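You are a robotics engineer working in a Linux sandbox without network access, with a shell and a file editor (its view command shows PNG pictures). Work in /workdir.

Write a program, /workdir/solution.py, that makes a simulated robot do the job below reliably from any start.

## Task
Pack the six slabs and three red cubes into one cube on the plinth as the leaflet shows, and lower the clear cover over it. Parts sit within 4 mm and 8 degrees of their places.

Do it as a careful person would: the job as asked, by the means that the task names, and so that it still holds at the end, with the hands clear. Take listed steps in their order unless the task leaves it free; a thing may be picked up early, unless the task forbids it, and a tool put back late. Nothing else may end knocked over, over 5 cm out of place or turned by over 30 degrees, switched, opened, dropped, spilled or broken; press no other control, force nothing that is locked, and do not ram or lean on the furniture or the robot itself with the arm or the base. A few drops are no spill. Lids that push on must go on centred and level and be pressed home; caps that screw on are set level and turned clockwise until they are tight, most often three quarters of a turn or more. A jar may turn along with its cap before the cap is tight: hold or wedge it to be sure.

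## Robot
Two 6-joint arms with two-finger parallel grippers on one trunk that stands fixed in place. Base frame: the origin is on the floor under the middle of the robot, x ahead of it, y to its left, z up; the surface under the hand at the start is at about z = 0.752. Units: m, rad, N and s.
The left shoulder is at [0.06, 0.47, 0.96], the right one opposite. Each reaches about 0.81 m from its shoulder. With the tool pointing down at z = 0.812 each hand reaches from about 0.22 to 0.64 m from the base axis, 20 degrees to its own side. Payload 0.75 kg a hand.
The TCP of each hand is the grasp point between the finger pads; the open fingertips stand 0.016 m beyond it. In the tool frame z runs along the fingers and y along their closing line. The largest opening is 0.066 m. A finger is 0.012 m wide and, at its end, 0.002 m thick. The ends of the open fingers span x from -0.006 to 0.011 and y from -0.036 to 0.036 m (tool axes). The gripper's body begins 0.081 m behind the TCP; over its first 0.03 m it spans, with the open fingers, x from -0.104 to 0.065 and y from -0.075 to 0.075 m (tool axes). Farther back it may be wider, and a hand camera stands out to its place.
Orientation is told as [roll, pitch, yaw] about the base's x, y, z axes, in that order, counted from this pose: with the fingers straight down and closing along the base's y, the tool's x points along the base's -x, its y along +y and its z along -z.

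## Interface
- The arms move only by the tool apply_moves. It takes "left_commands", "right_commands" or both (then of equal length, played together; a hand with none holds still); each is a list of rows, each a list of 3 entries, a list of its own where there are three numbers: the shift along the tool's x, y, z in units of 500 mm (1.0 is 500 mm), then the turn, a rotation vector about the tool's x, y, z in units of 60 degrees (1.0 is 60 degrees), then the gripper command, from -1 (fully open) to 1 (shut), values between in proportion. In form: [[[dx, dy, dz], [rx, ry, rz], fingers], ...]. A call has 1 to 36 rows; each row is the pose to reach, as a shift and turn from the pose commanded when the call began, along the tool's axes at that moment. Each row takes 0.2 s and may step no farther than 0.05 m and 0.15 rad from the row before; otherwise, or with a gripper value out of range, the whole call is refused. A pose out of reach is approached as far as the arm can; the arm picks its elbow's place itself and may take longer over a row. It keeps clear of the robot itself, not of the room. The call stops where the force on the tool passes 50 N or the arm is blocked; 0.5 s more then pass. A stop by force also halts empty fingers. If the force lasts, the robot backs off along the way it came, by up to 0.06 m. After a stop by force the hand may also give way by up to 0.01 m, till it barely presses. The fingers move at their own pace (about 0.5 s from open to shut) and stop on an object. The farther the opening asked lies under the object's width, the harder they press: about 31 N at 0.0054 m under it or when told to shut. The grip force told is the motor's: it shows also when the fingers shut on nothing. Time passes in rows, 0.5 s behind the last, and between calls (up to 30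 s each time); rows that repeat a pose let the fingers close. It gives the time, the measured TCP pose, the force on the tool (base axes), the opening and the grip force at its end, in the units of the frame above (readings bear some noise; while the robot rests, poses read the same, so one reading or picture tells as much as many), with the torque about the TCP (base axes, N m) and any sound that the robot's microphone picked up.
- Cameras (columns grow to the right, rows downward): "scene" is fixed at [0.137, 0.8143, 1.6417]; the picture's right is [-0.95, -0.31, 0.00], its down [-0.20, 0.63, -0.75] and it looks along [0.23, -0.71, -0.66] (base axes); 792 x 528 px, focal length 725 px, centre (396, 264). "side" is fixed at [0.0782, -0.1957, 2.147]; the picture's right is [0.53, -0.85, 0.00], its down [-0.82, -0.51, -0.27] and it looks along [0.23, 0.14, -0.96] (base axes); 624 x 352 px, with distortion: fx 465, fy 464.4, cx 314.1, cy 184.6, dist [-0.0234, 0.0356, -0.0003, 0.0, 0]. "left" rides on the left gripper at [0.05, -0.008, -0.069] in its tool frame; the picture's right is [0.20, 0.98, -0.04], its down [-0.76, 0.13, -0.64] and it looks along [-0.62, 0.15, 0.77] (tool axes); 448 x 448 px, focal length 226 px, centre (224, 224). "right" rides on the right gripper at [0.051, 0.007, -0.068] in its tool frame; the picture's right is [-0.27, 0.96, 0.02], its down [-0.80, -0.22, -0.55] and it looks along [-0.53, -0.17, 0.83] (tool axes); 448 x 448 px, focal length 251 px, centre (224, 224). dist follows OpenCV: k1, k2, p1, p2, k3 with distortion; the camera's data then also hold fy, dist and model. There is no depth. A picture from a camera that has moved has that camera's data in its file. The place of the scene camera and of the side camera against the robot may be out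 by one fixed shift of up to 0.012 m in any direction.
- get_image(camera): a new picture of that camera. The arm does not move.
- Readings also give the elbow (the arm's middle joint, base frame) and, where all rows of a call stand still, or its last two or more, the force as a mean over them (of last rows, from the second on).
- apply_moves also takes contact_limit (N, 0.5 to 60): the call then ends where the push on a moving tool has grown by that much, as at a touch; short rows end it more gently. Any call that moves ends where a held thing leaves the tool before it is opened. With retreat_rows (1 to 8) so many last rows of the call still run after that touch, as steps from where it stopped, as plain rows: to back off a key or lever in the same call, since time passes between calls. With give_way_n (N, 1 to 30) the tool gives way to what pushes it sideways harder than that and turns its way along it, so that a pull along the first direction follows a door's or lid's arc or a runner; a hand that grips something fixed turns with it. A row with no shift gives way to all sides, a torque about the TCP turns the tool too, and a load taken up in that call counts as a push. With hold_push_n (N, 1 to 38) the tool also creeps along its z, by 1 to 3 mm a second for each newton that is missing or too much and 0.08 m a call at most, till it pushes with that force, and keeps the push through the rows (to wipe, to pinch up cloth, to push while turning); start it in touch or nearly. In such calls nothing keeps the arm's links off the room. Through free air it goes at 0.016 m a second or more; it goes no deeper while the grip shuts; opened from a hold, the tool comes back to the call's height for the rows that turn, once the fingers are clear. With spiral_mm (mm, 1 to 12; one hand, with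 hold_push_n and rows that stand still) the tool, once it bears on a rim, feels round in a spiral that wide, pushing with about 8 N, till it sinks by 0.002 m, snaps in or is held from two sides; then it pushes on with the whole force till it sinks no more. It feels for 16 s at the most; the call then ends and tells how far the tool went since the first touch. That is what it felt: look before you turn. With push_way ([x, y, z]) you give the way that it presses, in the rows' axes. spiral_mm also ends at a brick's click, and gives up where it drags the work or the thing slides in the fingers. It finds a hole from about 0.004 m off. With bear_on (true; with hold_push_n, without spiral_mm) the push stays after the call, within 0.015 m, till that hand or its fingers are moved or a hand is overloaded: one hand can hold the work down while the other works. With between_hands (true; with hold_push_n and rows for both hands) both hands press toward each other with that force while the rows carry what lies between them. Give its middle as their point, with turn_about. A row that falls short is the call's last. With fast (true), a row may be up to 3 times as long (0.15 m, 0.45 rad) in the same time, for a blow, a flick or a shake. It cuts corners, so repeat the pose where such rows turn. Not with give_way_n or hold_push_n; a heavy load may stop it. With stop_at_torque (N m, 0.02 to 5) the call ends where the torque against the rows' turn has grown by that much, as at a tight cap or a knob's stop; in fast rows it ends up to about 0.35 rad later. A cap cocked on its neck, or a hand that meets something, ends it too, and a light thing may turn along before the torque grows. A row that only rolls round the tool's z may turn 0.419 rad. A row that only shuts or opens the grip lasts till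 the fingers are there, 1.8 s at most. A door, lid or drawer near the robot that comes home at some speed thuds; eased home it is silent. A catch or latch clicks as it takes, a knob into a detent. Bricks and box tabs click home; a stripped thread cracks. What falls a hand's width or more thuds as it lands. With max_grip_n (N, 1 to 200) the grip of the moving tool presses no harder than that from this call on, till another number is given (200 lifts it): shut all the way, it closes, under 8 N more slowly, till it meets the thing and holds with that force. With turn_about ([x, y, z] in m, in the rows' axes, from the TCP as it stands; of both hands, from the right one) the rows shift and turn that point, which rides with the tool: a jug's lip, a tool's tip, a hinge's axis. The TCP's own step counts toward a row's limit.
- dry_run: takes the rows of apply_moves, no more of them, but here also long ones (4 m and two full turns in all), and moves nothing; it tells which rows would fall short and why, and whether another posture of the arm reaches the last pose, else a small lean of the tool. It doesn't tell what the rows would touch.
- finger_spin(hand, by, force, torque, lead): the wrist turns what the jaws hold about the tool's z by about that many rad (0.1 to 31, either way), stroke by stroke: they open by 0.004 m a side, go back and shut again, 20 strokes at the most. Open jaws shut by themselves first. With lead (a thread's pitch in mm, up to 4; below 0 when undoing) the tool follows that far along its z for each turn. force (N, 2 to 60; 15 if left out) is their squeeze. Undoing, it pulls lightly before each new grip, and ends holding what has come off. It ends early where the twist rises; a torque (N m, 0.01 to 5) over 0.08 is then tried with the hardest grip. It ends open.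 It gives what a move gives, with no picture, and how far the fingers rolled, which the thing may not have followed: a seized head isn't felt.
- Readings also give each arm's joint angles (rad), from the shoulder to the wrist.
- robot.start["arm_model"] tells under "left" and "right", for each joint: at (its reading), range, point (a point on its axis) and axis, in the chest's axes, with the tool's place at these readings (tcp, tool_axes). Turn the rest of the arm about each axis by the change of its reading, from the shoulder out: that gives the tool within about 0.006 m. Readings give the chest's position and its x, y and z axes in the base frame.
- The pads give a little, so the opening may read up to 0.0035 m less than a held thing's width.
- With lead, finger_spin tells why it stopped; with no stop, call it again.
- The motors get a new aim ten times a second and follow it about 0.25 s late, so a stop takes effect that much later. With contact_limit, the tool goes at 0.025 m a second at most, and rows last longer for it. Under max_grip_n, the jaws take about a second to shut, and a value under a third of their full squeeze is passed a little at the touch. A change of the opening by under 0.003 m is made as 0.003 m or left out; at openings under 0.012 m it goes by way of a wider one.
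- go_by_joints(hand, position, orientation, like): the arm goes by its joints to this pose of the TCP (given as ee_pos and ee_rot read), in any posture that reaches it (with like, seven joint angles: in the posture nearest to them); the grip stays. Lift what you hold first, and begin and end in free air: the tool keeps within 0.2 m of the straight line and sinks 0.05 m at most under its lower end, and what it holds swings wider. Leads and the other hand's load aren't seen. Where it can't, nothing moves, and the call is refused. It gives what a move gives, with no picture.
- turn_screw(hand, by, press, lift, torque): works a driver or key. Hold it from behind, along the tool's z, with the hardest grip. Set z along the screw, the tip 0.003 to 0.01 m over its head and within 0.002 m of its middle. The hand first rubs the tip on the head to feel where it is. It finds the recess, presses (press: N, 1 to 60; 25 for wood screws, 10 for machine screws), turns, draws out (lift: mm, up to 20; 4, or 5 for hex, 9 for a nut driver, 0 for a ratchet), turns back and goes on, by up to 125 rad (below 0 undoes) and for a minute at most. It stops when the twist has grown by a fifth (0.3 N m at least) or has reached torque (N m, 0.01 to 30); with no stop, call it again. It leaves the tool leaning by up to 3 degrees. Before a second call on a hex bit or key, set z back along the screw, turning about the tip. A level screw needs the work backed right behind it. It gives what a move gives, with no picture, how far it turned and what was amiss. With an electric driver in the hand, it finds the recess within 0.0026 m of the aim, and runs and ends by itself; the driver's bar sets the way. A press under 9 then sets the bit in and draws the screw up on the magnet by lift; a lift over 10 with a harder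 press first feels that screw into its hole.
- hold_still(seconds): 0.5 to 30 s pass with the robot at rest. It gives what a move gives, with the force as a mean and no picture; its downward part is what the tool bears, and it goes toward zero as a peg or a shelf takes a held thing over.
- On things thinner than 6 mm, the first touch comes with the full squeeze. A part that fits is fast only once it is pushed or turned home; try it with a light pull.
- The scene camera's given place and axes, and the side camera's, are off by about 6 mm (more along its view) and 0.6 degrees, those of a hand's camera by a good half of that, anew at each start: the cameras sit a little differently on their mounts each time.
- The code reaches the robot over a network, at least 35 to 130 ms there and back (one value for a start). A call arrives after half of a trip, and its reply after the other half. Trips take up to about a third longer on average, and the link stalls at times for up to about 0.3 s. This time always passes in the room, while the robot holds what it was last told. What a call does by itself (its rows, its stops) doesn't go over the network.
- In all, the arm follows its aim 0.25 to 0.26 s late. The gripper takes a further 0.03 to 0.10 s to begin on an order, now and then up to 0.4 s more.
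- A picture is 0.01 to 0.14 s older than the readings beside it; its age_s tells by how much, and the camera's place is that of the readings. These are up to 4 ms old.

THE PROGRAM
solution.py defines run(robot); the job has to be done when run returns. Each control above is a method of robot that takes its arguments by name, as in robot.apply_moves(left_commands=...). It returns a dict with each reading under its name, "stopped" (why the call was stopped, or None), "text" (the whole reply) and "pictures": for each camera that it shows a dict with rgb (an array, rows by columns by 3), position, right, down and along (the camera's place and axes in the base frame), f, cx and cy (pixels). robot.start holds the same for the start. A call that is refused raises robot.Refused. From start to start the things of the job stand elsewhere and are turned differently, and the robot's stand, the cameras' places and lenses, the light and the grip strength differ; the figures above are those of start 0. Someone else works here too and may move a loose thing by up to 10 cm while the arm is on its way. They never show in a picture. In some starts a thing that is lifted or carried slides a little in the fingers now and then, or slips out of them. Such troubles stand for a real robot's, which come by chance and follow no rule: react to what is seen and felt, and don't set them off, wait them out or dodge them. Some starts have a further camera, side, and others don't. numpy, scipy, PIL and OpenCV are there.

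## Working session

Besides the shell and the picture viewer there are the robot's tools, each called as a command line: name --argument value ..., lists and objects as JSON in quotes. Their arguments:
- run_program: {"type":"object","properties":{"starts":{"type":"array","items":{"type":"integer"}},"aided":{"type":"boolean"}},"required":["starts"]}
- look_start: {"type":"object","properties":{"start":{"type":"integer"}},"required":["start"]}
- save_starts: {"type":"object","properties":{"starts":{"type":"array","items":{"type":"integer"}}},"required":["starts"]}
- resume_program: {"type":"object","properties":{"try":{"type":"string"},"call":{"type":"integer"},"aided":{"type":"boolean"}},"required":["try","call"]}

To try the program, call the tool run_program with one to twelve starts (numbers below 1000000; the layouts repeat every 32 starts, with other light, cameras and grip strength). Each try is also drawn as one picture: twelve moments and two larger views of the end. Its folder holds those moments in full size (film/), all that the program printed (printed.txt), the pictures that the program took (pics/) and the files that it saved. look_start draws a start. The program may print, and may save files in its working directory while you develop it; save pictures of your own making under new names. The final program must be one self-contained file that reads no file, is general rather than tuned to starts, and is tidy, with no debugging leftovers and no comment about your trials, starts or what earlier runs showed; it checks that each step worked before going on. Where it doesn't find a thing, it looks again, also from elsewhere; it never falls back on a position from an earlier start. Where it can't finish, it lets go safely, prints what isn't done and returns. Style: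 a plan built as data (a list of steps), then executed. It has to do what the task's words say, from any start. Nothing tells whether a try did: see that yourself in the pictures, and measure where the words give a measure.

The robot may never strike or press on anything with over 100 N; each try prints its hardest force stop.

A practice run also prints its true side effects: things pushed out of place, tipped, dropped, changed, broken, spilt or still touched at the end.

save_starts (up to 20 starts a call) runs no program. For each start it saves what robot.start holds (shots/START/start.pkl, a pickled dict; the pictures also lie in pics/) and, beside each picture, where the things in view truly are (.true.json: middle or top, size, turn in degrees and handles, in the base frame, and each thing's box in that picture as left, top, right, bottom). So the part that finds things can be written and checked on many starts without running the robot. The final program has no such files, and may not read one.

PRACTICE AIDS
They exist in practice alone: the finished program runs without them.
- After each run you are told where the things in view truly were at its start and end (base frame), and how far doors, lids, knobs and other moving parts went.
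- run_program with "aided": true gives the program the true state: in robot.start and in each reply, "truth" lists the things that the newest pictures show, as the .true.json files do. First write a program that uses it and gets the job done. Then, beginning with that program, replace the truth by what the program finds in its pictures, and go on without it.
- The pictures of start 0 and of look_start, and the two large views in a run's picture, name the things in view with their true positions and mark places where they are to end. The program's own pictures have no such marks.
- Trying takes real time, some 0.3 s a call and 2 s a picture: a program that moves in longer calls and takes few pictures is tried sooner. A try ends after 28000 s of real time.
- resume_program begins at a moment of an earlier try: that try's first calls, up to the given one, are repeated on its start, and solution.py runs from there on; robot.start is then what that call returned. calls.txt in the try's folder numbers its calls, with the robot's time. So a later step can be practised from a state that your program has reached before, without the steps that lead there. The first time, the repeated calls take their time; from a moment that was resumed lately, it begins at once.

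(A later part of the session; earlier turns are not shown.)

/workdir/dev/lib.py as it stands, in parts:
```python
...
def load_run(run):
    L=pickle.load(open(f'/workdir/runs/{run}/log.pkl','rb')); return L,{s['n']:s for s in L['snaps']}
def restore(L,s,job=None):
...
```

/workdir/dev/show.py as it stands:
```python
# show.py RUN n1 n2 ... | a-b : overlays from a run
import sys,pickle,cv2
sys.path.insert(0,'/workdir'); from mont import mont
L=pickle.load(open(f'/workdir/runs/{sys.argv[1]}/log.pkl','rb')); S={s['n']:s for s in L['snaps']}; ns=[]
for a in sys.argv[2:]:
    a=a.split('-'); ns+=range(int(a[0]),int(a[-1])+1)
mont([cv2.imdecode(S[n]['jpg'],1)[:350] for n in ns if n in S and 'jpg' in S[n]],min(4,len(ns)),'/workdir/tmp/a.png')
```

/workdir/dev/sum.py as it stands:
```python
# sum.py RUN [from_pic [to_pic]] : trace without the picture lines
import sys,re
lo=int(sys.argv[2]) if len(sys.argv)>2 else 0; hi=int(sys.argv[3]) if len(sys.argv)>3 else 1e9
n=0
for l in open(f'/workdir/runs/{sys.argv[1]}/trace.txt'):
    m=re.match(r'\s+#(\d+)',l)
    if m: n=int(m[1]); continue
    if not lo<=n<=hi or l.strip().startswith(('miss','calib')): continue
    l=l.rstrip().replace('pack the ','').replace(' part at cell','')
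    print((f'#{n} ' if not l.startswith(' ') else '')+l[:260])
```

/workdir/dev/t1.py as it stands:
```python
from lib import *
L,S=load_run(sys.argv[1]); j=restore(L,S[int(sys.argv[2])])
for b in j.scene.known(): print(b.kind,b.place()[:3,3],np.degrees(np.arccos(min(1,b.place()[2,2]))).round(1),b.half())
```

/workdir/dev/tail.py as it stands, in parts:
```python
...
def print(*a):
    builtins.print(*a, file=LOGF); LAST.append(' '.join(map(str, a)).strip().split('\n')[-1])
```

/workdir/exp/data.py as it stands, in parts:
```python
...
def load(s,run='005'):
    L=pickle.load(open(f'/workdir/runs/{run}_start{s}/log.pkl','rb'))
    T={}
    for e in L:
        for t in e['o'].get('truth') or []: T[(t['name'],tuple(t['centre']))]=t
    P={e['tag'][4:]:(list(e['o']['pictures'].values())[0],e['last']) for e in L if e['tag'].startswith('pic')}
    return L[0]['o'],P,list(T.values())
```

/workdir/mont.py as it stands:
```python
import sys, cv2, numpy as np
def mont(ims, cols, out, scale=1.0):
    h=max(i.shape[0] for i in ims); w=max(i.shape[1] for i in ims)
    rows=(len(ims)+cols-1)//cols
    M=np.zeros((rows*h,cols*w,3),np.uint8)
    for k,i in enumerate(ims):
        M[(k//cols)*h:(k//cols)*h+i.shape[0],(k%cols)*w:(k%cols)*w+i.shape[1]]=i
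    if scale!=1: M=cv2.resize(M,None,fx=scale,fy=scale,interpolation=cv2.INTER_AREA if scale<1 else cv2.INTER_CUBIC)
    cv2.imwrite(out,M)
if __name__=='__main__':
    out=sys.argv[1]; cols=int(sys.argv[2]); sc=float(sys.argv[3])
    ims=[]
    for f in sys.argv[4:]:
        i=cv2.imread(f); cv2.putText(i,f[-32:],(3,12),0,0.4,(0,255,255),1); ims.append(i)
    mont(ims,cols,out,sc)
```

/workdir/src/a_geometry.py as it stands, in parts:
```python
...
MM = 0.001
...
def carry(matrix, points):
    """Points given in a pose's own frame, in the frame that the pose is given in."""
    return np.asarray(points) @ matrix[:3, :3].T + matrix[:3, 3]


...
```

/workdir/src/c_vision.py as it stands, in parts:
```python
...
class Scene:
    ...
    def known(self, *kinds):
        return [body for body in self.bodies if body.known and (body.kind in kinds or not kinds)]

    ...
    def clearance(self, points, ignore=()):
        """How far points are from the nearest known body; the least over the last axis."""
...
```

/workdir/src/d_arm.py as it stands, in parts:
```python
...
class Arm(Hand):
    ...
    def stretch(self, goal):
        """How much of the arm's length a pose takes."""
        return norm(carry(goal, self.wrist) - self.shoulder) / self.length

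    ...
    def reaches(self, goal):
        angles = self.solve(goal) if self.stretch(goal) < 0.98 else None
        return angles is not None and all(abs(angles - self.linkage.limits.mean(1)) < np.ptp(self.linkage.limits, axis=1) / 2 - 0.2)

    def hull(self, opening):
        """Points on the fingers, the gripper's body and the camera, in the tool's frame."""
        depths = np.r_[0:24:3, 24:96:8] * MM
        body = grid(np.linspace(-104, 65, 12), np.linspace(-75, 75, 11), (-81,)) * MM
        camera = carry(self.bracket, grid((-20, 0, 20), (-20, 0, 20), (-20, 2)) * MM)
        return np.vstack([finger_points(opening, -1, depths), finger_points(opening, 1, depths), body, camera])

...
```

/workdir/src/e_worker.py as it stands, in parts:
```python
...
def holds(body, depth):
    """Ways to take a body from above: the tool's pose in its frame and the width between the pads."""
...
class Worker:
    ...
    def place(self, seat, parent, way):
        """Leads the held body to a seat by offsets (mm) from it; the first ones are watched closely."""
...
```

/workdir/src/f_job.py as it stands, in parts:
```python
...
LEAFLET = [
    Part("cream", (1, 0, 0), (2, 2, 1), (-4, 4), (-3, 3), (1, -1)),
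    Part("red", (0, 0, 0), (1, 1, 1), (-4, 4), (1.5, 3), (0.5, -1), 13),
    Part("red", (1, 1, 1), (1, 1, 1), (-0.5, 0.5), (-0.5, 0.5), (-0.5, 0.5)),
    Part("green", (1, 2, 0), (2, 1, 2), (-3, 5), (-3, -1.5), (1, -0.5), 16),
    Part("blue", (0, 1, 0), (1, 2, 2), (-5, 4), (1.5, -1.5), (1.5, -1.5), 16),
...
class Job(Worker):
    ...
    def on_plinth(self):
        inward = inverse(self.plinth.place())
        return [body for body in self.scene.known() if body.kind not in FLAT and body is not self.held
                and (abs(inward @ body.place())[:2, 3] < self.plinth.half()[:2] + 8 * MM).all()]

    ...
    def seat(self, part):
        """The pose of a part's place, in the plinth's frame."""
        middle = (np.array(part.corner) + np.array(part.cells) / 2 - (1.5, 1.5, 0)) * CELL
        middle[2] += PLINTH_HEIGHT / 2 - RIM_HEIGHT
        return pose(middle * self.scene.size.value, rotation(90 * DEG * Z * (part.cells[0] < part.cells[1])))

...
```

```bash
cd /workdir && grep -E "^   #" runs/008_start1/trace.txt | head -27 | cut -c1-230; grep -E "^   #(9[5-9]|10[01]) " runs/008_start0/trace.txt | cut -c1-200; python3 dev/show.py 008_start1 6-10 20 24 119 ; mv tmp/a.png tmp/b.png; python3 dev/show.py 008_start0 98-101;  python3 mont.py tmp/a.png 1 1 tmp/b.png tmp/a.png
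```

```text
   #1 c9 l k7 F:blu10/99/7/10 | F:blu10/99/5/10 | F:gre10/96/6/10 | F:gre10/99/5/10 | F:gre10/99/7/10 | F:red10/99/4/10 | F:red10/99/6/10 | F:boa7/83/6/8 | F:boa7/99/8/8
   #2 c11 l k7 bl10/9 bl5/9 gr10/9 re10/9 re10/9 bo4/9 | F:red6/84/4/8
   #3 c14 l k7 bl10/9 gr10/9 bo3/9
   #4 c16 l k8 bl10/9 bl2/9 gr10/9 gr10/9 re10/9 re10/9 bo7/9 | F:red10/99/4/10
   #5 c18 l k9 bl10/9 gr3/9 gr6/9 re10/9 re6/9 bo4/9 | F:pli9/96/8/10 | F:cre7/99/6/7
   #6 c26 r k10 pl7/7 | F:cov10/96/8/10 | F:cre7/99/3/10 | F:boa7/98/7/7
   #7 c28 r k10 bl7/9 gr5/9 pl7/9 co4/9 bo2/9
   #8 c31 r k11 co3/9 | F:cre9/90/5/8 | F:cre10/91/6/8 | F:cre6/96/6/9 | F:cre9/86/7/9
   #9 c33 r k12 pl4/9 co8/9 cr2/8 | F:cre10/96/5/10 | F:cre10/99/6/10
   #10 c35 r k12 bl5/9 gr4/9 pl10/9 co3/9 cr7/3 cr6/9 re10/9 re10/9 re3/7 bo5/9 | bl5/9 gr4/9 pl10/9 co3/9 cr6/9 re10/9 re10/9 re3/7 bo5/9
   #11 c37 r k12 cr10/8
   #12 c39 r k11 cr10/4 | AGAIN cream 1.00/0.72
   #13 c41 r k11 
   #14 c45 r k12 co9/9 cr7/9 | F:boa7/93/8/4
   #15 c48 r k12 co3/9 bo4/9
   #16 c50 r k13 co6/9 bo4/9 | F:cre10/89/6/9 | F:cre10/81/5/9 | F:cre10/86/5/9 | F:cre10/85/5/9
   #17 c52 r k12 cr10/3 bo1/5 | bo1/4 | AGAIN cream 1.00/0.70
   #18 c54 r k12  | F:cre10/82/5/9
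   #19 c56 r k12 bo1/9
   #20 c58 r k12 bl5/9 pl10/8 co3/9 cr2/9 re10/9 re9/8 bo4/8 bo4/9
   #21 c61 r k12 co7/9 bo5/9
   #22 c63 r k12 bl4/9 bl7/9 gr8/9 pl5/9 co6/8 cr10/7 bo3/9 bo4/9
   #23 c65 r k13 bo2/9 | F:cre10/76/6/9 | F:cre10/75/7/7 | F:cre10/78/5/9 | F:cre10/90/8/9 | F:cre6/79/5/6
   #24 c67 r k13 cr10/2 | AGAIN cream 1.00/0.80
   #25 c69 r k13 cr10/7
   #26 c72 l k13 bl9/9 bl8/9 gr10/9 gr8/9 re8/9 re10/9 bo5/7
   #27 c74 l k13 bl2/9 gr10/9 gr3/9 pl10/8 co8/7 cr9/9 re10/9 re10/9 re10/9 bo4/9 bo8/7
   #95 c253 l k12 bl4/9 bl2/1 gr7/9 pl4/6 re10/9 re8/7 bo2/9 | bl4/9 gr7/9 pl4/6 re10/9 re8/7 bo2/9 | F:cre6/98/4/8
   #96 c255 l k12 bl4/9 bl1/3 gr6/9 pl5/6 re10/8 re8/7 bo2/9 | bl4/9 gr6/9 pl5/6 re10/8 re8/7 bo2/9 | F:cre7/98/4/8
   #97 c257 l k12 bl4/9 bl3/2 gr6/9 pl5/6 re10/9 re8/7 bo2/9 | bl4/9 gr6/9 pl5/6 re10/9 re8/7 bo2/9 | AGAIN blue 0.28/0.33 | F:cre7/99/4/7 | F:cre6/76/3/6
   #98 c259 l k12 bl3/9 bl3/2 gr6/9 pl5/6 re10/9 re7/7 bo2/9 | bl3/9 gr6/9 pl5/6 re10/9 re7/7 bo2/9 | AGAIN blue 0.31/0.36 | F:cre7/99/4/9 | F:cre7/76/3/6
   #99 c266 l k12 bl10/9 bl4/9 gr8/9 pl5/7 re10/9 re7/6 bo4/9
   #100 c268 l k12 gr10/9 gr10/9 pl6/6 re10/9 re4/8 re10/9 bo4/9 bo1/9 | F:cre8/97/4/7
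   #101 c270 l k13 gr10/9 gr6/9 pl8/6 co8/9 cr10/1 re7/9 re10/9 bo3/9 bo8/8 | gr10/9 gr6/9 pl8/6 co8/9 re7/9 re10/9 bo3/9 bo8/8 | F:cre8/85/4/7 | F:cre8/99/7/10
```

View /workdir/tmp/a.png

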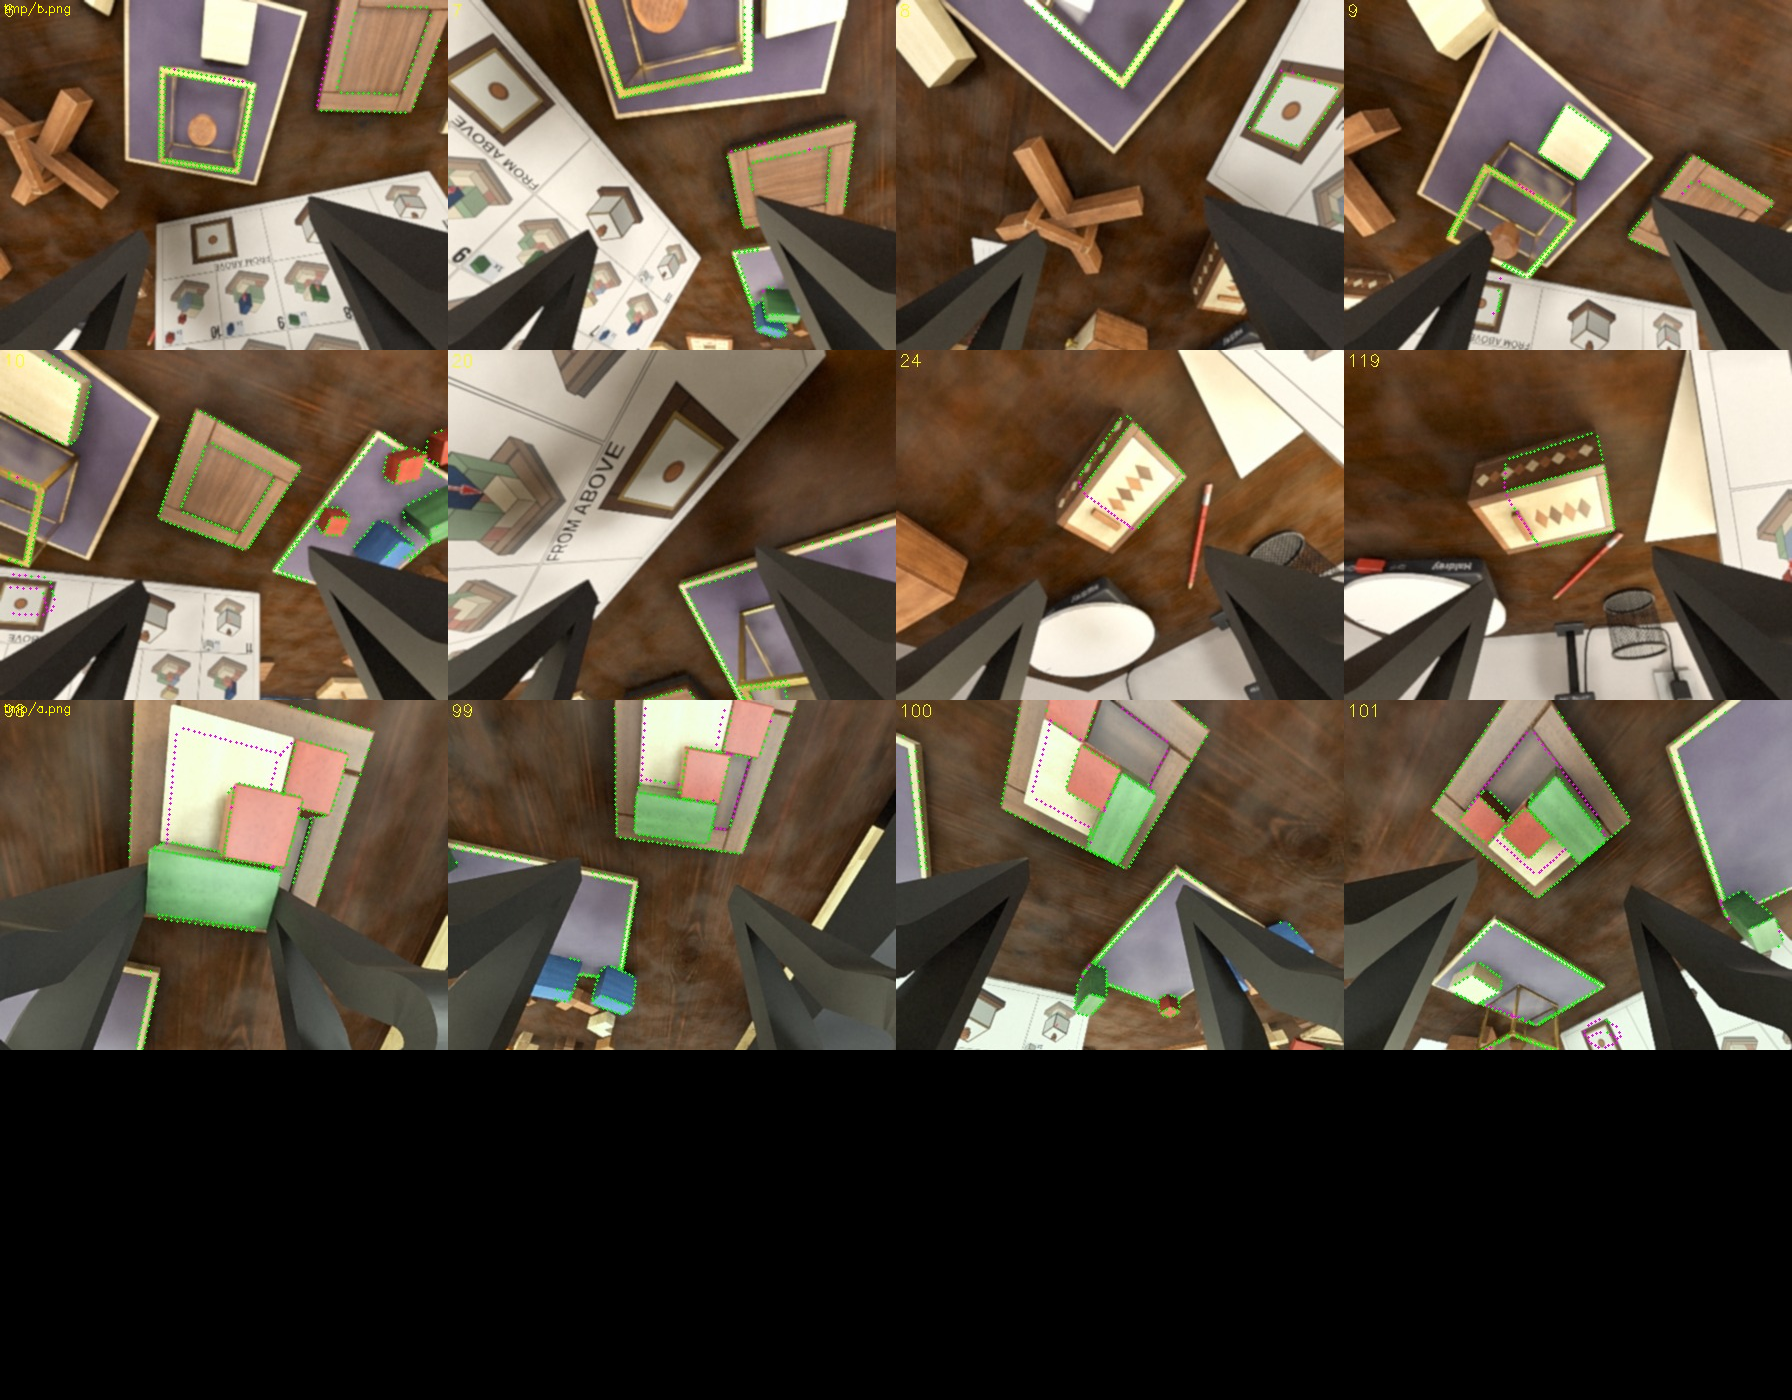

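```bash
cd /workdir && for s in 0 1 2 3 4 5; do echo "== $s"; grep -oE "^   #[0-9]+|AGAIN [a-z]+ [0-9./]+" runs/008_start$s/trace.txt | awk '/#/{n=$1} /AGAIN/{split($3,a,"/"); if (a[1]>=0.58) printf "%s %s %s; ", n,$2,$3}'; echo; done; for s in 3 4 5; do echo == $s; python3 dev/sum.py 008_start$s 100 220 | grep -v "gripped" | cut -c1-250 | tail -22; done
```

```text
== 0
#17 cream 1.00/0.64; #48 red 1.00/0.07; #51 red 1.00/0.28; #91 cream 0.72/0.41; #102 cream 1.00/0.59; #106 cream 1.00/0.72; #166 cream 0.64/0.44; #167 cream 0.63/0.42; #168 cream 0.65/0.49; #170 cream 0.65/0.55; #171 cream 1.00/0.56; #234 red 0.63/0.84; 
== 1
#12 cream 1.00/0.72; #17 cream 1.00/0.70; #24 cream 1.00/0.80; #113 cream 0.58/0.78; #119 cream 1.00/0.85; #125 cream 0.96/0.83; #127 cream 1.00/0.89; #131 cream 1.00/0.85; #135 cream 1.00/0.69; 
== 2
#75 cover 0.60/0.06; 
== 3
#118 cream 0.63/0.76; #118 red 0.79/0.21; #119 blue 0.62/0.52; #119 green 0.73/0.41; #119 cream 0.62/0.31; #119 red 0.64/0.40; #120 red 0.71/0.36; #137 cream 0.71/0.81; #138 cream 0.58/0.79; #140 cream 0.61/0.72; 
== 4
#138 red 0.67/0.89; #195 green 0.62/0.99; 
== 5
#131 cover 0.80/0.10; #167 red 1.00/0.80; #168 red 1.00/0.14; 
== 3
  SEEN [340.5 2.9] cr[0.5 -0.9 0.9] y-0 t0 re[1.0 -0.5 0.2] y0 t0 re[-0.5 0.1 0.4] y-0 t0 gr[0.7 -0.5 0.5] y0 t0 bl[0.6 -1.9 0.3] y1 t0 cr[-0.9 1.0 0.4] y-0 t0
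  TRUE [343.0 5.0] cr[0.3 -0.5 0.1] y0 t0 re[-0.0 -0.9 0.1] y0 t0 re[0.7 -1.2 -0.1] y0 t0 gr[0.6 -0.8 -0.5] y-0 t0 bl[0.3 -1.3 -0.5] y-0 t0 cr[-1.3 0.8 -0.2] y0 t0
#101 STEP green (0, 0, 1) call 279 k 1.047
  grip left green [579.6 133.3 776.6] lean 18 -18 w [24.7 38.7] cost 1.7
#109 STEP green (0, 0, 1) call 305 k 1.047
  grip left green [280.2 179.7 766.6] lean 0 -0 w [49.8 63.8] cost 0.8
  SEEN [341.1 3.1] bl[-0.3 0.7 -0.5] y0 t1 gr[0.7 -1.5 0.3] y-1 t0
  TRUE [343.0 5.0] cr[0.3 -0.5 0.1] y0 t0 re[-0.0 -1.0 0.1] y0 t0 re[0.7 -1.2 -0.1] y0 t0 gr[0.9 0.1 -0.5] y0 t0 bl[0.5 -0.3 -0.5] y0 t0 gr[1.7 -1.9 -0.6] y0 t0
#124 STEP cream (1, 0, 0) call 345 k 1.047
#183 Setback in 'cream (1, 0, 0)': a red thing is not to be found
#183 STEP cream (1, 0, 0) call 481 k 1.048
== 4
  SEEN [342.5 0.1] cr[0.8 -0.7 0.7] y-0 t0 re[1.3 -0.9 0.3] y0 t0 re[0.2 -0.5 0.4] y0 t1 gr[0.8 0.7 0.5] y-0 t0 bl[1.0 -0.7 0.3] y-0 t0 cr[-0.3 -0.0 0.8] y-1 t0
  TRUE [341.0 0.0] cr[0.6 -0.8 -0.5] y0 t0 re[1.3 -0.1 -0.5] y0 t0 re[2.2 -0.2 0.2] y0 t0 gr[0.5 0.6 -0.1] y0 t0 bl[1.0 -1.0 -0.1] y0 t0 cr[-0.2 -0.2 -0.2] y0 t0
#171 STEP green (0, 0, 1) call 476 k 0.973
  grip left green [595.2 183.6 775.9] lean 10 10 w [46.3 60.3] cost 1.4
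  SEEN [342.7 -0.8] cr[0.5 -0.5 0.7] y-0 t0 re[1.0 -1.5 0.3] y-0 t0 re[0.3 -0.8 0.4] y0 t1 gr[0.7 1.0 0.4] y-0 t0 bl[1.1 -0.7 0.2] y-0 t0 cr[-0.6 0.3 0.6] y-1 t0 gr[0.3 -1.0 0.1] y0 t0
  TRUE [341.0 0.0] cr[0.6 -0.7 -0.5] y0 t0 re[1.3 -0.1 -0.5] y0 t0 re[2.2 -0.2 0.2] y0 t0 gr[0.5 0.6 -0.2] y0 t0 bl[0.7 -0.0 -0.2] y0 t0 cr[-0.2 -0.2 -0.2] y0 t0 gr[0.8 -1.2 -0.5] y0 t0
#183 STEP blue (2, 0, 1) call 511 k 0.974
  grip left blue [414.0 254.2 775.8] lean 10 10 w [46.4 60.4] cost 0.8
#194 Setback in 'blue (2, 0, 1)': the blue thing caught on something
#194 STEP cream (1, 0, 0) call 535 k 0.974
#197 Setback in 'cream (1, 0, 0)': the blue thing caught on something
#197 STEP cream (1, 0, 0) call 543 k 0.974
#200 Setback in 'cream (1, 0, 0)': the blue thing caught on something
#200 STEP cream (1, 0, 0) call 550 k 0.974
#207 Setback in 'cream (1, 0, 0)': the blue thing caught on something
#207 STEP cream (1, 0, 0) call 565 k 0.974
#210 Setback in 'cream (1, 0, 0)': the blue thing caught on something
#210 STEP cream (1, 0, 0) call 572 k 0.974
#213 Setback in 'cream (1, 0, 0)': the blue thing caught on something
#213 STEP cream (1, 0, 0) call 579 k 0.974
#216 Setback in 'cream (1, 0, 0)': the blue thing caught on something
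#216 Not done: cream (1, 0, 0); cream (0, 1, 2); green (0, 0, 1); blue (2, 0, 1); red (2, 2, 2); push the plinth back to where it stood; lower the cover over the cube; take the hands clear
== 5
#137 STEP cream (0, 1, 2) call 357 k 0.948
  grip right cream [390.6 -290.7 765.5] lean 0 -0 w [45.1 59.1] cost 0.7
  SEEN [334.4 -17.9] cr[0.3 -0.7 0.7] y-0 t0 re[0.7 -0.9 0.2] y-0 t0 re[0.6 -0.5 0.7] y-0 t0 gr[0.2 -0.6 0.9] y-0 t0 bl[-0.8 -0.7 0.2] y-0 t1 cr[2.0 0.0 0.6] y-0 t0
  TRUE [330.0 -17.0] cr[1.2 -0.8 0.0] y0 t0 re[1.1 -0.7 0.0] y0 t0 re[1.2 -0.7 0.3] y0 t0 gr[1.4 -0.7 -0.3] y0 t0 bl[1.2 -0.6 -0.3] y0 t0 cr[3.2 -0.1 -0.5] y0 t0
#151 STEP green (0, 0, 1) call 396 k 0.948
  grip right green [527.9 41.8 776.4] lean 45 -45 w [45.1 59.1] cost 3.3
  SEEN [334.5 -17.4] cr[0.2 -0.9 0.7] y-0 t0 re[0.8 -1.9 0.3] y-0 t0 re[1.0 0.3 0.8] y-0 t0 gr[0.7 -0.4 0.9] y-0 t0 bl[0.6 0.5 0.2] y-0 t1 cr[2.2 0.1 0.4] y-0 t0 gr[0.4 -0.7 -0.1] y0 t0
  TRUE [330.0 -17.0] cr[1.2 -0.8 0.0] y0 t0 re[1.1 -0.6 0.0] y0 t0 re[2.2 -0.4 0.3] y0 t0 gr[1.3 -0.7 -0.3] y0 t0 bl[1.2 -0.6 -0.3] y0 t0 cr[3.2 -0.1 -0.5] y0 t0 gr[1.1 -0.7 -0.1] y1 t0
#165 STEP blue (2, 0, 1) call 431 k 0.948
  grip left blue [454.4 122.7 776.3] lean 0 0 w [22.4 36.4] cost 1.3
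#173 STEP blue (2, 0, 1) call 457 k 0.948
  grip left blue [309.8 298.8 765.4] lean 0 0 w [22.4 36.4] cost 1.0
#183 STEP blue (2, 0, 1) call 485 k 0.948
  grip left blue [311.1 298.7 765.8] lean 0 0 w [45.1 59.1] cost 1.0
#192 STEP blue (2, 0, 1) call 512 k 0.948
  grip left blue [311.2 298.4 766.0] lean 0 -0 w [22.4 36.4] cost 1.0
#200 STEP blue (2, 0, 1) call 537 k 0.948
  grip left blue [311.0 298.6 765.7] lean 0 -0 w [45.1 59.1] cost 1.0
#208 STEP blue (2, 0, 1) call 561 k 0.948
  grip left blue [310.6 299.8 765.5] lean 25 25 w [45.1 59.1] cost 1.9
#218 STEP blue (2, 0, 1) call 589 k 0.948
#218 Not done: blue (2, 0, 1); red (2, 2, 2); push the plinth back to where it stood; lower the cover over the cube
```

```bash
cd /workdir && cat > dev/show.py <<'EOF'
# show.py RUN n1 a-b RUN2 n ... : overlays from runs -> tmp/a.png
import sys,pickle,cv2
sys.path.insert(0,'/workdir'); from mont import mont
ims=[]
for a in sys.argv[1:]:
    if '_' in a:
        S={s['n']:s for s in pickle.load(open(f'/workdir/runs/{a}/log.pkl','rb'))['snaps']}; tag=a.split('start')[1]; continue
    a=a.split('-')
    for n in range(int(a[0]),int(a[-1])+1):
        if n in S and 'jpg' in S[n]:
            im=cv2.imdecode(S[n]['jpg'],1)[:330].copy(); cv2.putText(im,'s'+tag,(3,34),0,.5,(0,255,255),1); ims.append(im)
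mont(ims,min(4,len(ims)),'/workdir/tmp/a.png')
EOF
python3 dev/show.py 008_start0 91 48 008_start3 117-120 008_start2 75 008_start5 131 008_start4 189 191 194 197; awk '/#186 /,/#200 /' runs/008_start4/trace.txt | cut -c1-150; python3 dev/sum.py 008_start2 95 | cut -c1-200 | head -8; awk '/#116 /,/#121 /' runs/008_start3/trace.txt | cut -c1-250
```

```text
   #186 c518 l k13 bl9/8 bo2/7
      miss [-1.4 0.5 0.3] [0.2 0.0 0.0]
  gripped [46.4 45.1]
   #187 c521 l k13 bl7/6 gr4/9 gr4/9 pl3/7 cr1/9 cr3/3 bo3/9 | bl7/6 gr4/9 gr4/9 pl3/7 cr1/9 bo3/9 | AGAIN cream 0.35/0.94
   #188 c523 l k13 bl7/6 gr4/8 gr3/9 pl3/8 cr2/9 cr3/9 bo3/9
      miss [-0.5 -0.8 3.4] [-0.1 -0.1 -0.0] held [1.8 0.2 24.1] [11.8 1.7]
   #189 c525 l k13 bl7/6 gr3/7 gr6/9 pl2/8 cr3/9 cr3/9 bo2/9
      miss [-0.6 -0.7 0.7] [-0.3 0.4 -0.2] held [1.9 0.3 24.1] [11.5 2.0]
   #190 c527 l k13 bl7/6 gr4/6 gr4/7 pl2/8 cr2/6 cr3/9 bo2/9
      miss [0.1 1.4 -0.2] [0.6 0.7 0.1] held [2.3 0.4 23.8] [10.8 1.7]
   #191 c529 l k13 bl7/6 gr4/6 gr4/7 pl3/8 cr2/6 cr3/9 bo2/9
      miss [1.5 -0.7 0.0] [0.1 -0.4 0.2] held [1.9 0.5 23.8] [11.6 1.6]
   #192 c531 l k13 bl7/6 gr4/6 gr4/7 pl3/8 cr2/6 cr3/9 bo2/9
      miss [1.5 -0.8 0.1] [0.2 -0.5 0.2] held [1.9 0.5 23.8] [11.7 1.4]
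   #193 c533 l k13 bl7/6 gr4/6 gr4/7 pl2/8 cr2/6 cr3/9 bo2/9
      miss [-0.4 -0.3 0.2] [0.7 0.1 -0.0] held [2.1 0.5 23.9] [11.1 1.4]
   #194 c535 l k13 bl7/6 gr3/6 gr5/6 pl2/8 cr3/4 cr3/9 bo2/9 | bl7/6 gr3/6 gr5/6 pl2/8 cr3/9 bo2/9 | AGAIN cream 0.37/0.99
      miss [-1.5 0.6 -7.1] [0.3 -0.2 0.0] held [1.9 0.5 23.7] [11.9 1.5]
Setback in 'pack the blue part at cell (2, 0, 1)': the blue thing caught on something
STEP pack the cream part at cell (1, 0, 0) call 535 k 0.974
   #195 c539 l k13 bl7/5 bl5/9 gr1/8 gr6/4 pl4/9 cr10/9 bo3/9 bo3/1 | bl7/5 bl5/9 gr1/8 pl4/9 cr10/9 bo3/9 | AGAIN green 0.62/0.99
   #196 c541 l k13 bl7/5 bl5/9 gr2/7 gr2/9 pl4/9 cr7/9 bo2/9 bo4/1 | bl7/5 bl5/9 gr2/7 gr2/9 pl4/9 cr7/9 bo2/9
      miss [-1.4 0.6 0.8] [0.1 0.2 -0.3] held [2.8 0.6 25.5] [12.2 1.3]
   #197 c543 l k13 bl7/5 bl5/9 gr2/7 gr2/9 pl4/9 cr7/9 bo2/9 bo4/0 | bl7/5 bl5/9 gr2/7 gr2/9 pl4/9 cr7/9 bo2/9
      miss [-3.1 3.1 -11.7] [0.4 0.5 0.2] held [2.8 0.5 25.5] [12.1 1.4]
Setback in 'pack the cream part at cell (1, 0, 0)': the blue thing caught on something
STEP pack the cream part at cell (1, 0, 0) call 543 k 0.974
   #198 c546 l k13 bl7/5 bl5/9 gr6/9 pl4/9 cr9/9 bo3/9 bo4/0 | bl7/5 bl5/9 gr6/9 pl4/9 cr9/9 bo3/9
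   #199 c548 l k13 bl7/5 bl5/9 gr2/7 gr2/9 pl4/9 cr7/9 bo2/9 bo4/0 | bl7/5 bl5/9 gr2/7 gr2/9 pl4/9 cr7/9 bo2/9
      miss [-1.6 0.7 0.3] [0.1 0.0 -0.4] held [2.8 0.5 25.4] [12.1 1.4]
   #200 c550 l k13 bl7/5 bl5/9 gr2/7 gr2/9 pl4/9 cr7/9 bo2/9 bo4/0 | bl7/5 bl5/9 gr2/7 gr2/9 pl4/9 cr7/9 bo2/9
  SEEN [336.7 10.9] cr[0.9 -1.5 -0.0] y-0 t0 re[1.1 -1.2 0.2] y-0 t1 re[0.7 -2.2 0.4] y-0 t0 gr[1.2 -2.1 0.5] y0 t0 bl[0.9 -1.7 0.3] y1 t0
  TRUE [335.0 10.0] cr[0.7 -0.0 0.3] y0 t0 re[0.8 -0.1 0.3] y0 t0 re[0.2 -1.0 0.6] y-44 t0 gr[0.1 -1.0 0.4] y0 t0 bl[1.0 0.1 0.4] y0 t0
#105 STEP cream (0, 1, 2) call 285 k 0.986
#105 Setback in 'cream (0, 1, 2)': there is no way to take the cream thing
#105 STEP cream (0, 1, 2) call 285 k 0.986
#105 Setback in 'cream (0, 1, 2)': there is no way to take the cream thing
#105 STEP cream (0, 1, 2) call 285 k 0.986
#105 Setback in 'cream (0, 1, 2)': there is no way to take the cream thing
   #116 c324 l k13 gr2/9 gr4/8 pl1/9 co6/8 cr2/9 cr6/8 bo0/9 bo6/8
      miss [-0.2 -0.6 1.4] [-0.7 0.0 0.1] held [3.1 -0.4 24.1] [0.0 0.2]
   #117 c326 l k13 gr3/9 gr4/9 pl1/9 co7/8 cr2/9 cr6/9 bo0/9 bo6/8
      miss [-0.5 1.2 0.6] [0.1 -0.1 -0.3] held [3.1 -0.4 24.1] [0.2 0.3]
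   #118 c328 l k11 gr3/9 gr4/9 pl1/9 co7/7 cr2/8 cr6/5 bo0/6 bo6/8 | gr3/9 gr4/9 pl1/9 co7/7 cr2/9 bo0/8 bo6/8 | AGAIN cream 0.63/0.76 | AGAIN red 0.79/0.21
      miss [0.1 1.7 0.4] [0.3 -0.2 -0.1] held [3.0 -0.4 24.2] [0.4 0.3]
   #119 c330 l k8 bl7/0 gr6/4 gr6/6 pl1/9 co7/8 cr4/4 bo0/8 bo6/8 | gr6/6 pl1/9 co7/9 bo0/9 bo6/8 | AGAIN blue 0.62/0.52 | AGAIN green 0.73/0.41 | AGAIN cream 0.62/0.31 | AGAIN red 0.64/0.40
      miss [0.0 1.0 0.1] [0.3 -0.2 -0.1] held [3.0 -0.4 24.2] [0.4 0.3]
   #120 c332 l k8 gr7/5 pl4/3 co7/8 re4/0 bo0/9 bo6/8 | gr7/5 co7/8 bo0/9 bo6/8 | AGAIN plinth 0.45/0.32 | AGAIN red 0.71/0.36
      miss [0.6 -0.2 -1.1] [0.3 -0.3 -0.2] held [2.9 -0.4 24.2] [0.5 0.3]
   #121 c334 l k8 gr6/6 pl4/3 co8/8 re4/0 bo0/9 bo6/8 | gr6/6 co8/8 bo0/9 bo6/8 | AGAIN plinth 0.42/0.34 | AGAIN red 0.00/0.00 | F:blu6/98/3/7 | F:gre6/96/5/9 | F:cre5/99/4/1
```

View /workdir/tmp/a.png

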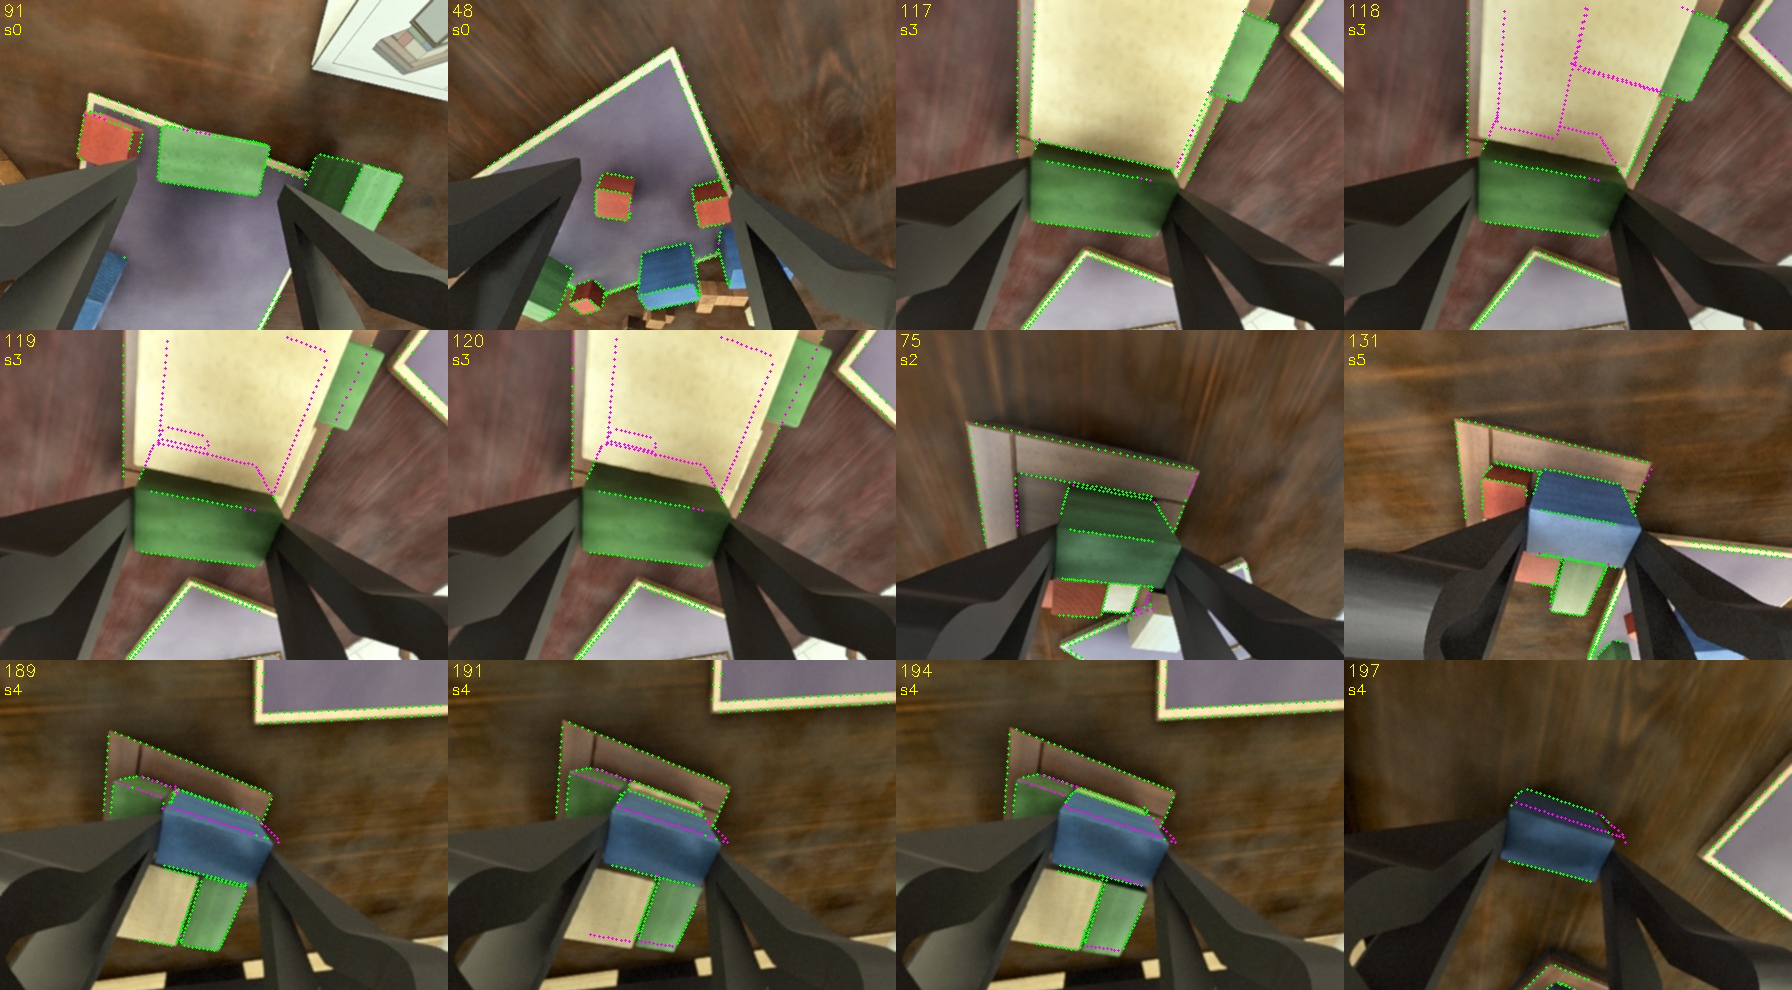

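```bash
cd /workdir && awk '/#141 /,/#149 /' runs/008_start5/trace.txt | cut -c1-120; echo; awk '/#75 /,/#84 /' runs/008_start1/trace.txt | cut -c1-120;  cd dev; python3 t1.py 008_start2 105 | grep -E "cream|cover|plinth"; cat > t3.py <<'EOF'
from lib import *
L,S=load_run('008_start5'); j=restore(L,S[183]); p=LEAFLET[7]
b=[b for b in j.scene.known('blue') if b not in j.on_plinth()][0]
for arm in j.arms:
  for hold,w in holds(b,16*MM):
    end=j.plinth.place()@j.seat(p)@hold
    if w>.04 and end[2,2]<-.9: print(arm.side,'%.0f'%np.degrees(np.arcsin(end[2,0])),'%.3f'%arm.stretch(end),arm.reaches(end),'%.1f'%(1e3*j.scene.clearance(carry(end,arm.hull(w+6*MM)),[b])),end=' | ')
EOF
python3 t3.py; cd ..; python3 dev/sum.py 008_start0 230 | grep -v gripped | cut -c1-330 | tail -22
```

```text
   #141 c367 r k13 co6/9 cr10/9 bo7/8
   #142 c370 r k13 co5/8 cr10/9 bo5/8
      miss [-0.2 -0.2 -0.6] [-0.1 -0.0 0.1]
   #143 c372 r k13 cr9/9 bo4/6
      miss [0.6 -1.4 -1.8] [0.2 0.0 0.1]
  gripped [45.1 44.0]
   #144 c377 r k13 gr4/9 pl3/6 cr7/7 cr7/9 re3/9 re5/7 bo2/7
   #145 c379 r k13 gr4/9 pl3/6 cr7/7 cr7/9 re3/9 re6/7 bo2/6
      miss [-0.1 0.1 0.5] [0.2 0.0 -0.1] held [1.7 -0.6 11.1] [0.5 -0.6]
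   #146 c381 r k13 gr4/8 pl3/6 cr7/7 cr7/9 re3/9 re6/7 bo2/6
      miss [-0.2 -0.1 0.5] [0.2 -0.0 0.2] held [1.7 -0.6 11.0] [0.5 -0.6]
   #147 c383 r k13 gr4/8 pl3/6 cr7/7 cr7/9 re3/9 re6/8 bo2/6
      miss [-0.1 -0.0 -1.0] [0.2 -0.2 0.2] held [1.7 -0.6 11.0] [0.6 -0.7]
   #148 c385 r k13 gr4/7 pl3/6 cr7/7 cr7/9 re2/9 re3/9 bo2/6
      miss [-1.5 0.9 -0.8] [0.4 -0.1 0.0] held [1.7 -0.6 11.1] [0.7 -0.7]
   #149 c392 r k13 bl1/9 bl1/9 gr5/9 pl4/7 cr10/9 cr5/9 re9/9 bo3/9

   #75 c201 l k13 pl5/8 cr6/6 re4/9
   #76 c203 l k13 pl5/7 cr6/7 re4/9
      miss [-2.1 0.7 -3.9] [-0.3 0.3 0.2] held [2.5 -0.6 13.6] [2.0 -0.4]
   #77 c205 l k13 pl5/7 cr6/6 re4/9
      miss [-0.8 0.9 -3.0] [-0.6 0.3 0.1] held [2.5 -0.6 13.5] [2.0 -0.4]
   #78 c207 l k13 pl5/6 cr6/9 re4/9
      miss [1.5 0.4 -0.0] [-0.2 0.4 -0.4] held [2.5 -0.6 13.6] [1.9 -0.5]
   #79 c209 l k13 pl5/7 cr6/8 re4/9
      miss [-1.3 1.6 -0.7] [-0.2 0.1 0.2] held [2.5 -0.6 13.6] [1.8 -0.5]
   #80 c211 l k13 pl5/7 cr6/8 re4/9
      miss [-1.7 1.5 -1.1] [-0.2 -0.1 0.6] held [2.5 -0.7 13.5] [1.8 -0.6]
   #81 c213 l k13 pl5/8 cr6/7 re4/9
      miss [0.1 -0.7 -1.0] [-1.0 -0.6 0.7] held [2.5 -0.7 13.6] [1.8 -0.7]
   #82 c215 l k13 pl5/8 cr5/7 re1/9 re4/9
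      miss [-3.0 1.6 -3.8] [-0.2 0.4 0.3] held [2.5 -0.6 13.8] [1.7 -0.6]
   #83 c217 l k13 pl5/7 cr5/7 re4/9
      miss [-0.4 -0.6 -0.9] [-0.7 0.2 0.2] held [2.4 -0.6 13.9] [1.6 -0.6]
   #84 c224 l k13 pl7/9 cr7/9 re7/9 re10/9
plinth [0.337 0.011 0.769] 1.5 [0.054 0.054 0.012]
cover [ 0.51  -0.189  0.803] 0.3 [0.041 0.041 0.037]
cream [ 0.347 -0.004  0.789] 1.1 [0.023 0.023 0.012]
cream [ 0.644 -0.172  0.787] 9.9 [0.023 0.023 0.012]
left -0 0.967 True -1.2 | left 10 0.926 True -2.6 | left -10 1.010 False 1.2 | left 18 0.894 True -3.7 | left -18 1.044 False 2.5 | left 25 0.868 True -4.4 | left -25 1.073 False 2.5 | left 0 0.976 False 0.8 | left 10 1.019 False 2.7 | left -10 0.934 True -0.8 | left 18 1.052 False 2.8 | left -18 0.902 True -1.9 | left 25 1.081 False 2.5 | left -25 0.876 True -2.7 | right -0 0.872 True -1.2 | right 10 0.853 True -2.6 | right -10 0.893 True 1.2 | right 18 0.841 True -3.7 | right -18 0.911 True 2.5 | right 25 0.832 True -4.4 | right -25 0.927 True 2.5 | right 0 0.876 True 0.8 | right 10 0.897 True 2.7 | right -10 0.857 True -0.8 | right 18 0.915 True 2.8 | right -18 0.844 True -1.9 | right 25 0.931 True 2.5 | right -25 0.835 True -2.7 |   SEEN [351.8 -7.7] cr[0.9 -0.5 0.7] y-0 t0 re[1.3 -0.2 0.5] y0 t0 re[0.8 0.9 0.3] y-0 t0 gr[1.2 0.6 0.3] y-0 t0 bl[0.3 -1.1 -0.1] y1 t1 cr[-1.3 -0.8 0.7] y0 t0
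  TRUE [356.0 -6.0] cr[0.1 -0.5 0.5] y0 t0 re[0.2 -1.1 0.5] y0 t0 re[2.0 0.2 -0.1] y0 t0 gr[0.2 -0.2 0.2] y0 t0 bl[0.3 -0.8 0.2] y1 t0 cr[-1.9 -1.7 0.3] y0 t0
#275 STEP green (0, 0, 1) call 723 k 1.025
  grip left green [587.1 74.0 786.6] lean 32 -32 w [24.2 38.2] cost 2.6
#283 STEP green (0, 0, 1) call 749 k 1.025
  grip left green [310.2 239.7 776.6] lean 10 -10 w [48.8 62.8] cost 0.8
  SEEN [351.4 -7.4] cr[1.0 -1.0 0.7] y0 t0 re[1.1 -0.3 0.5] y0 t0 re[0.7 0.1 0.3] y-0 t0 gr[1.2 0.3 0.3] y0 t0 bl[-0.3 0.3 0.1] y1 t1 cr[-1.2 0.6 0.6] y-1 t0 gr[-0.6 0.1 0.1] y-0 t0
  TRUE [356.0 -6.0] cr[0.1 -0.5 0.5] y0 t0 re[0.2 -1.1 0.5] y0 t0 re[1.9 1.2 -0.1] y0 t0 gr[0.2 -0.2 0.2] y0 t0 bl[0.2 0.2 0.2] y0 t0 cr[-2.2 1.3 0.3] y-1 t0 gr[-1.2 0.1 0.6] y0 t0
#298 STEP blue (2, 0, 1) call 786 k 1.025
  grip left blue [500.9 228.1 787.1] lean 10 10 w [48.8 62.8] cost 0.8
  SEEN [351.6 -7.9] cr[2.6 -0.7 0.6] y-0 t0 re[1.1 -0.4 0.5] y1 t0 re[0.7 -0.1 0.3] y-0 t0 gr[0.8 0.4 0.4] y-0 t1 bl[-0.6 -0.1 0.2] y1 t1 cr[-3.8 1.8 0.8] y0 t0 gr[-1.2 0.6 0.3] y-0 t0 bl[1.0 0.6 0.2] y-1 t1
  TRUE [356.0 -6.0] cr[0.1 -0.5 0.5] y0 t0 re[0.1 -1.1 0.5] y0 t0 re[-1.1 0.9 -0.1] y0 t0 gr[0.2 -0.2 0.2] y0 t0 bl[-0.8 0.1 0.2] y-0 t0 cr[-4.2 1.1 0.3] y1 t0 gr[-1.2 0.0 0.6] y0 t0 bl[0.7 0.9 0.6] y0 t0
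#317 STEP cream (0, 1, 2) call 833 k 1.025
   shove left cream [ 3.8 -0.4 -0. ] [ 64.   -6.1 -76.6] -21.041733289881652
  SEEN [351.5 -7.9] cr[2.6 -0.7 0.6] y-0 t0 re[-1.4 -0.0 0.5] y0 t0 re[-0.4 -0.1 0.3] y-0 t0 gr[0.7 0.4 0.4] y0 t1 bl[-1.5 0.2 0.1] y1 t1 cr[-0.9 1.6 0.8] y0 t0 gr[-0.9 0.6 0.5] y-0 t0 bl[1.1 0.8 0.4] y-0 t1
  TRUE [356.0 -6.0] cr[0.1 -0.5 0.5] y0 t0 re[0.1 -1.1 0.5] y0 t0 re[-1.1 0.9 -0.1] y0 t0 gr[0.2 -0.1 0.2] y0 t0 bl[-0.8 0.1 0.2] y0 t0 cr[-1.2 1.4 0.3] y0 t0 gr[-1.2 0.0 0.6] y0 t0 bl[0.7 0.9 0.6] y0 t0
#321 STEP red (2, 2, 2) call 846 k 1.025
  grip left red [603.5 212.0 774.8] lean 10 -10 w [24.2 38.2] cost 0.8
  SEEN [351.7 -7.4] cr[3.1 -1.5 0.6] y-0 t0 re[-1.4 -0.1 0.5] y0 t0 re[-1.9 0.8 0.3] y0 t0 gr[0.5 0.8 0.4] y-0 t1 bl[0.0 0.7 0.0] y1 t1 cr[-2.1 0.6 0.8] y0 t0 gr[-0.6 0.1 0.5] y-0 t0 bl[1.3 -0.5 0.4] y-0 t1 re[2.4 1.3 0.6] y-0 t0
  TRUE [356.0 -6.0] cr[0.1 -0.5 0.5] y0 t0 re[0.1 -1.1 0.5] y0 t0 re[-1.1 0.9 -0.1] y0 t0 gr[-0.9 0.7 0.2] y0 t0 bl[-0.8 0.1 0.2] y0 t0 cr[-3.2 1.2 0.3] y1 t0 gr[-1.2 0.0 0.6] y0 t0 bl[0.8 -0.1 0.6] y0 t0 re[1.9 1.3 0.3] y0 t0
#335 STEP cream (1, 0, 0) call 882 k 1.024
#335 Not done: cream (1, 0, 0); push the plinth back to where it stood; lower the cover over the cube
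```

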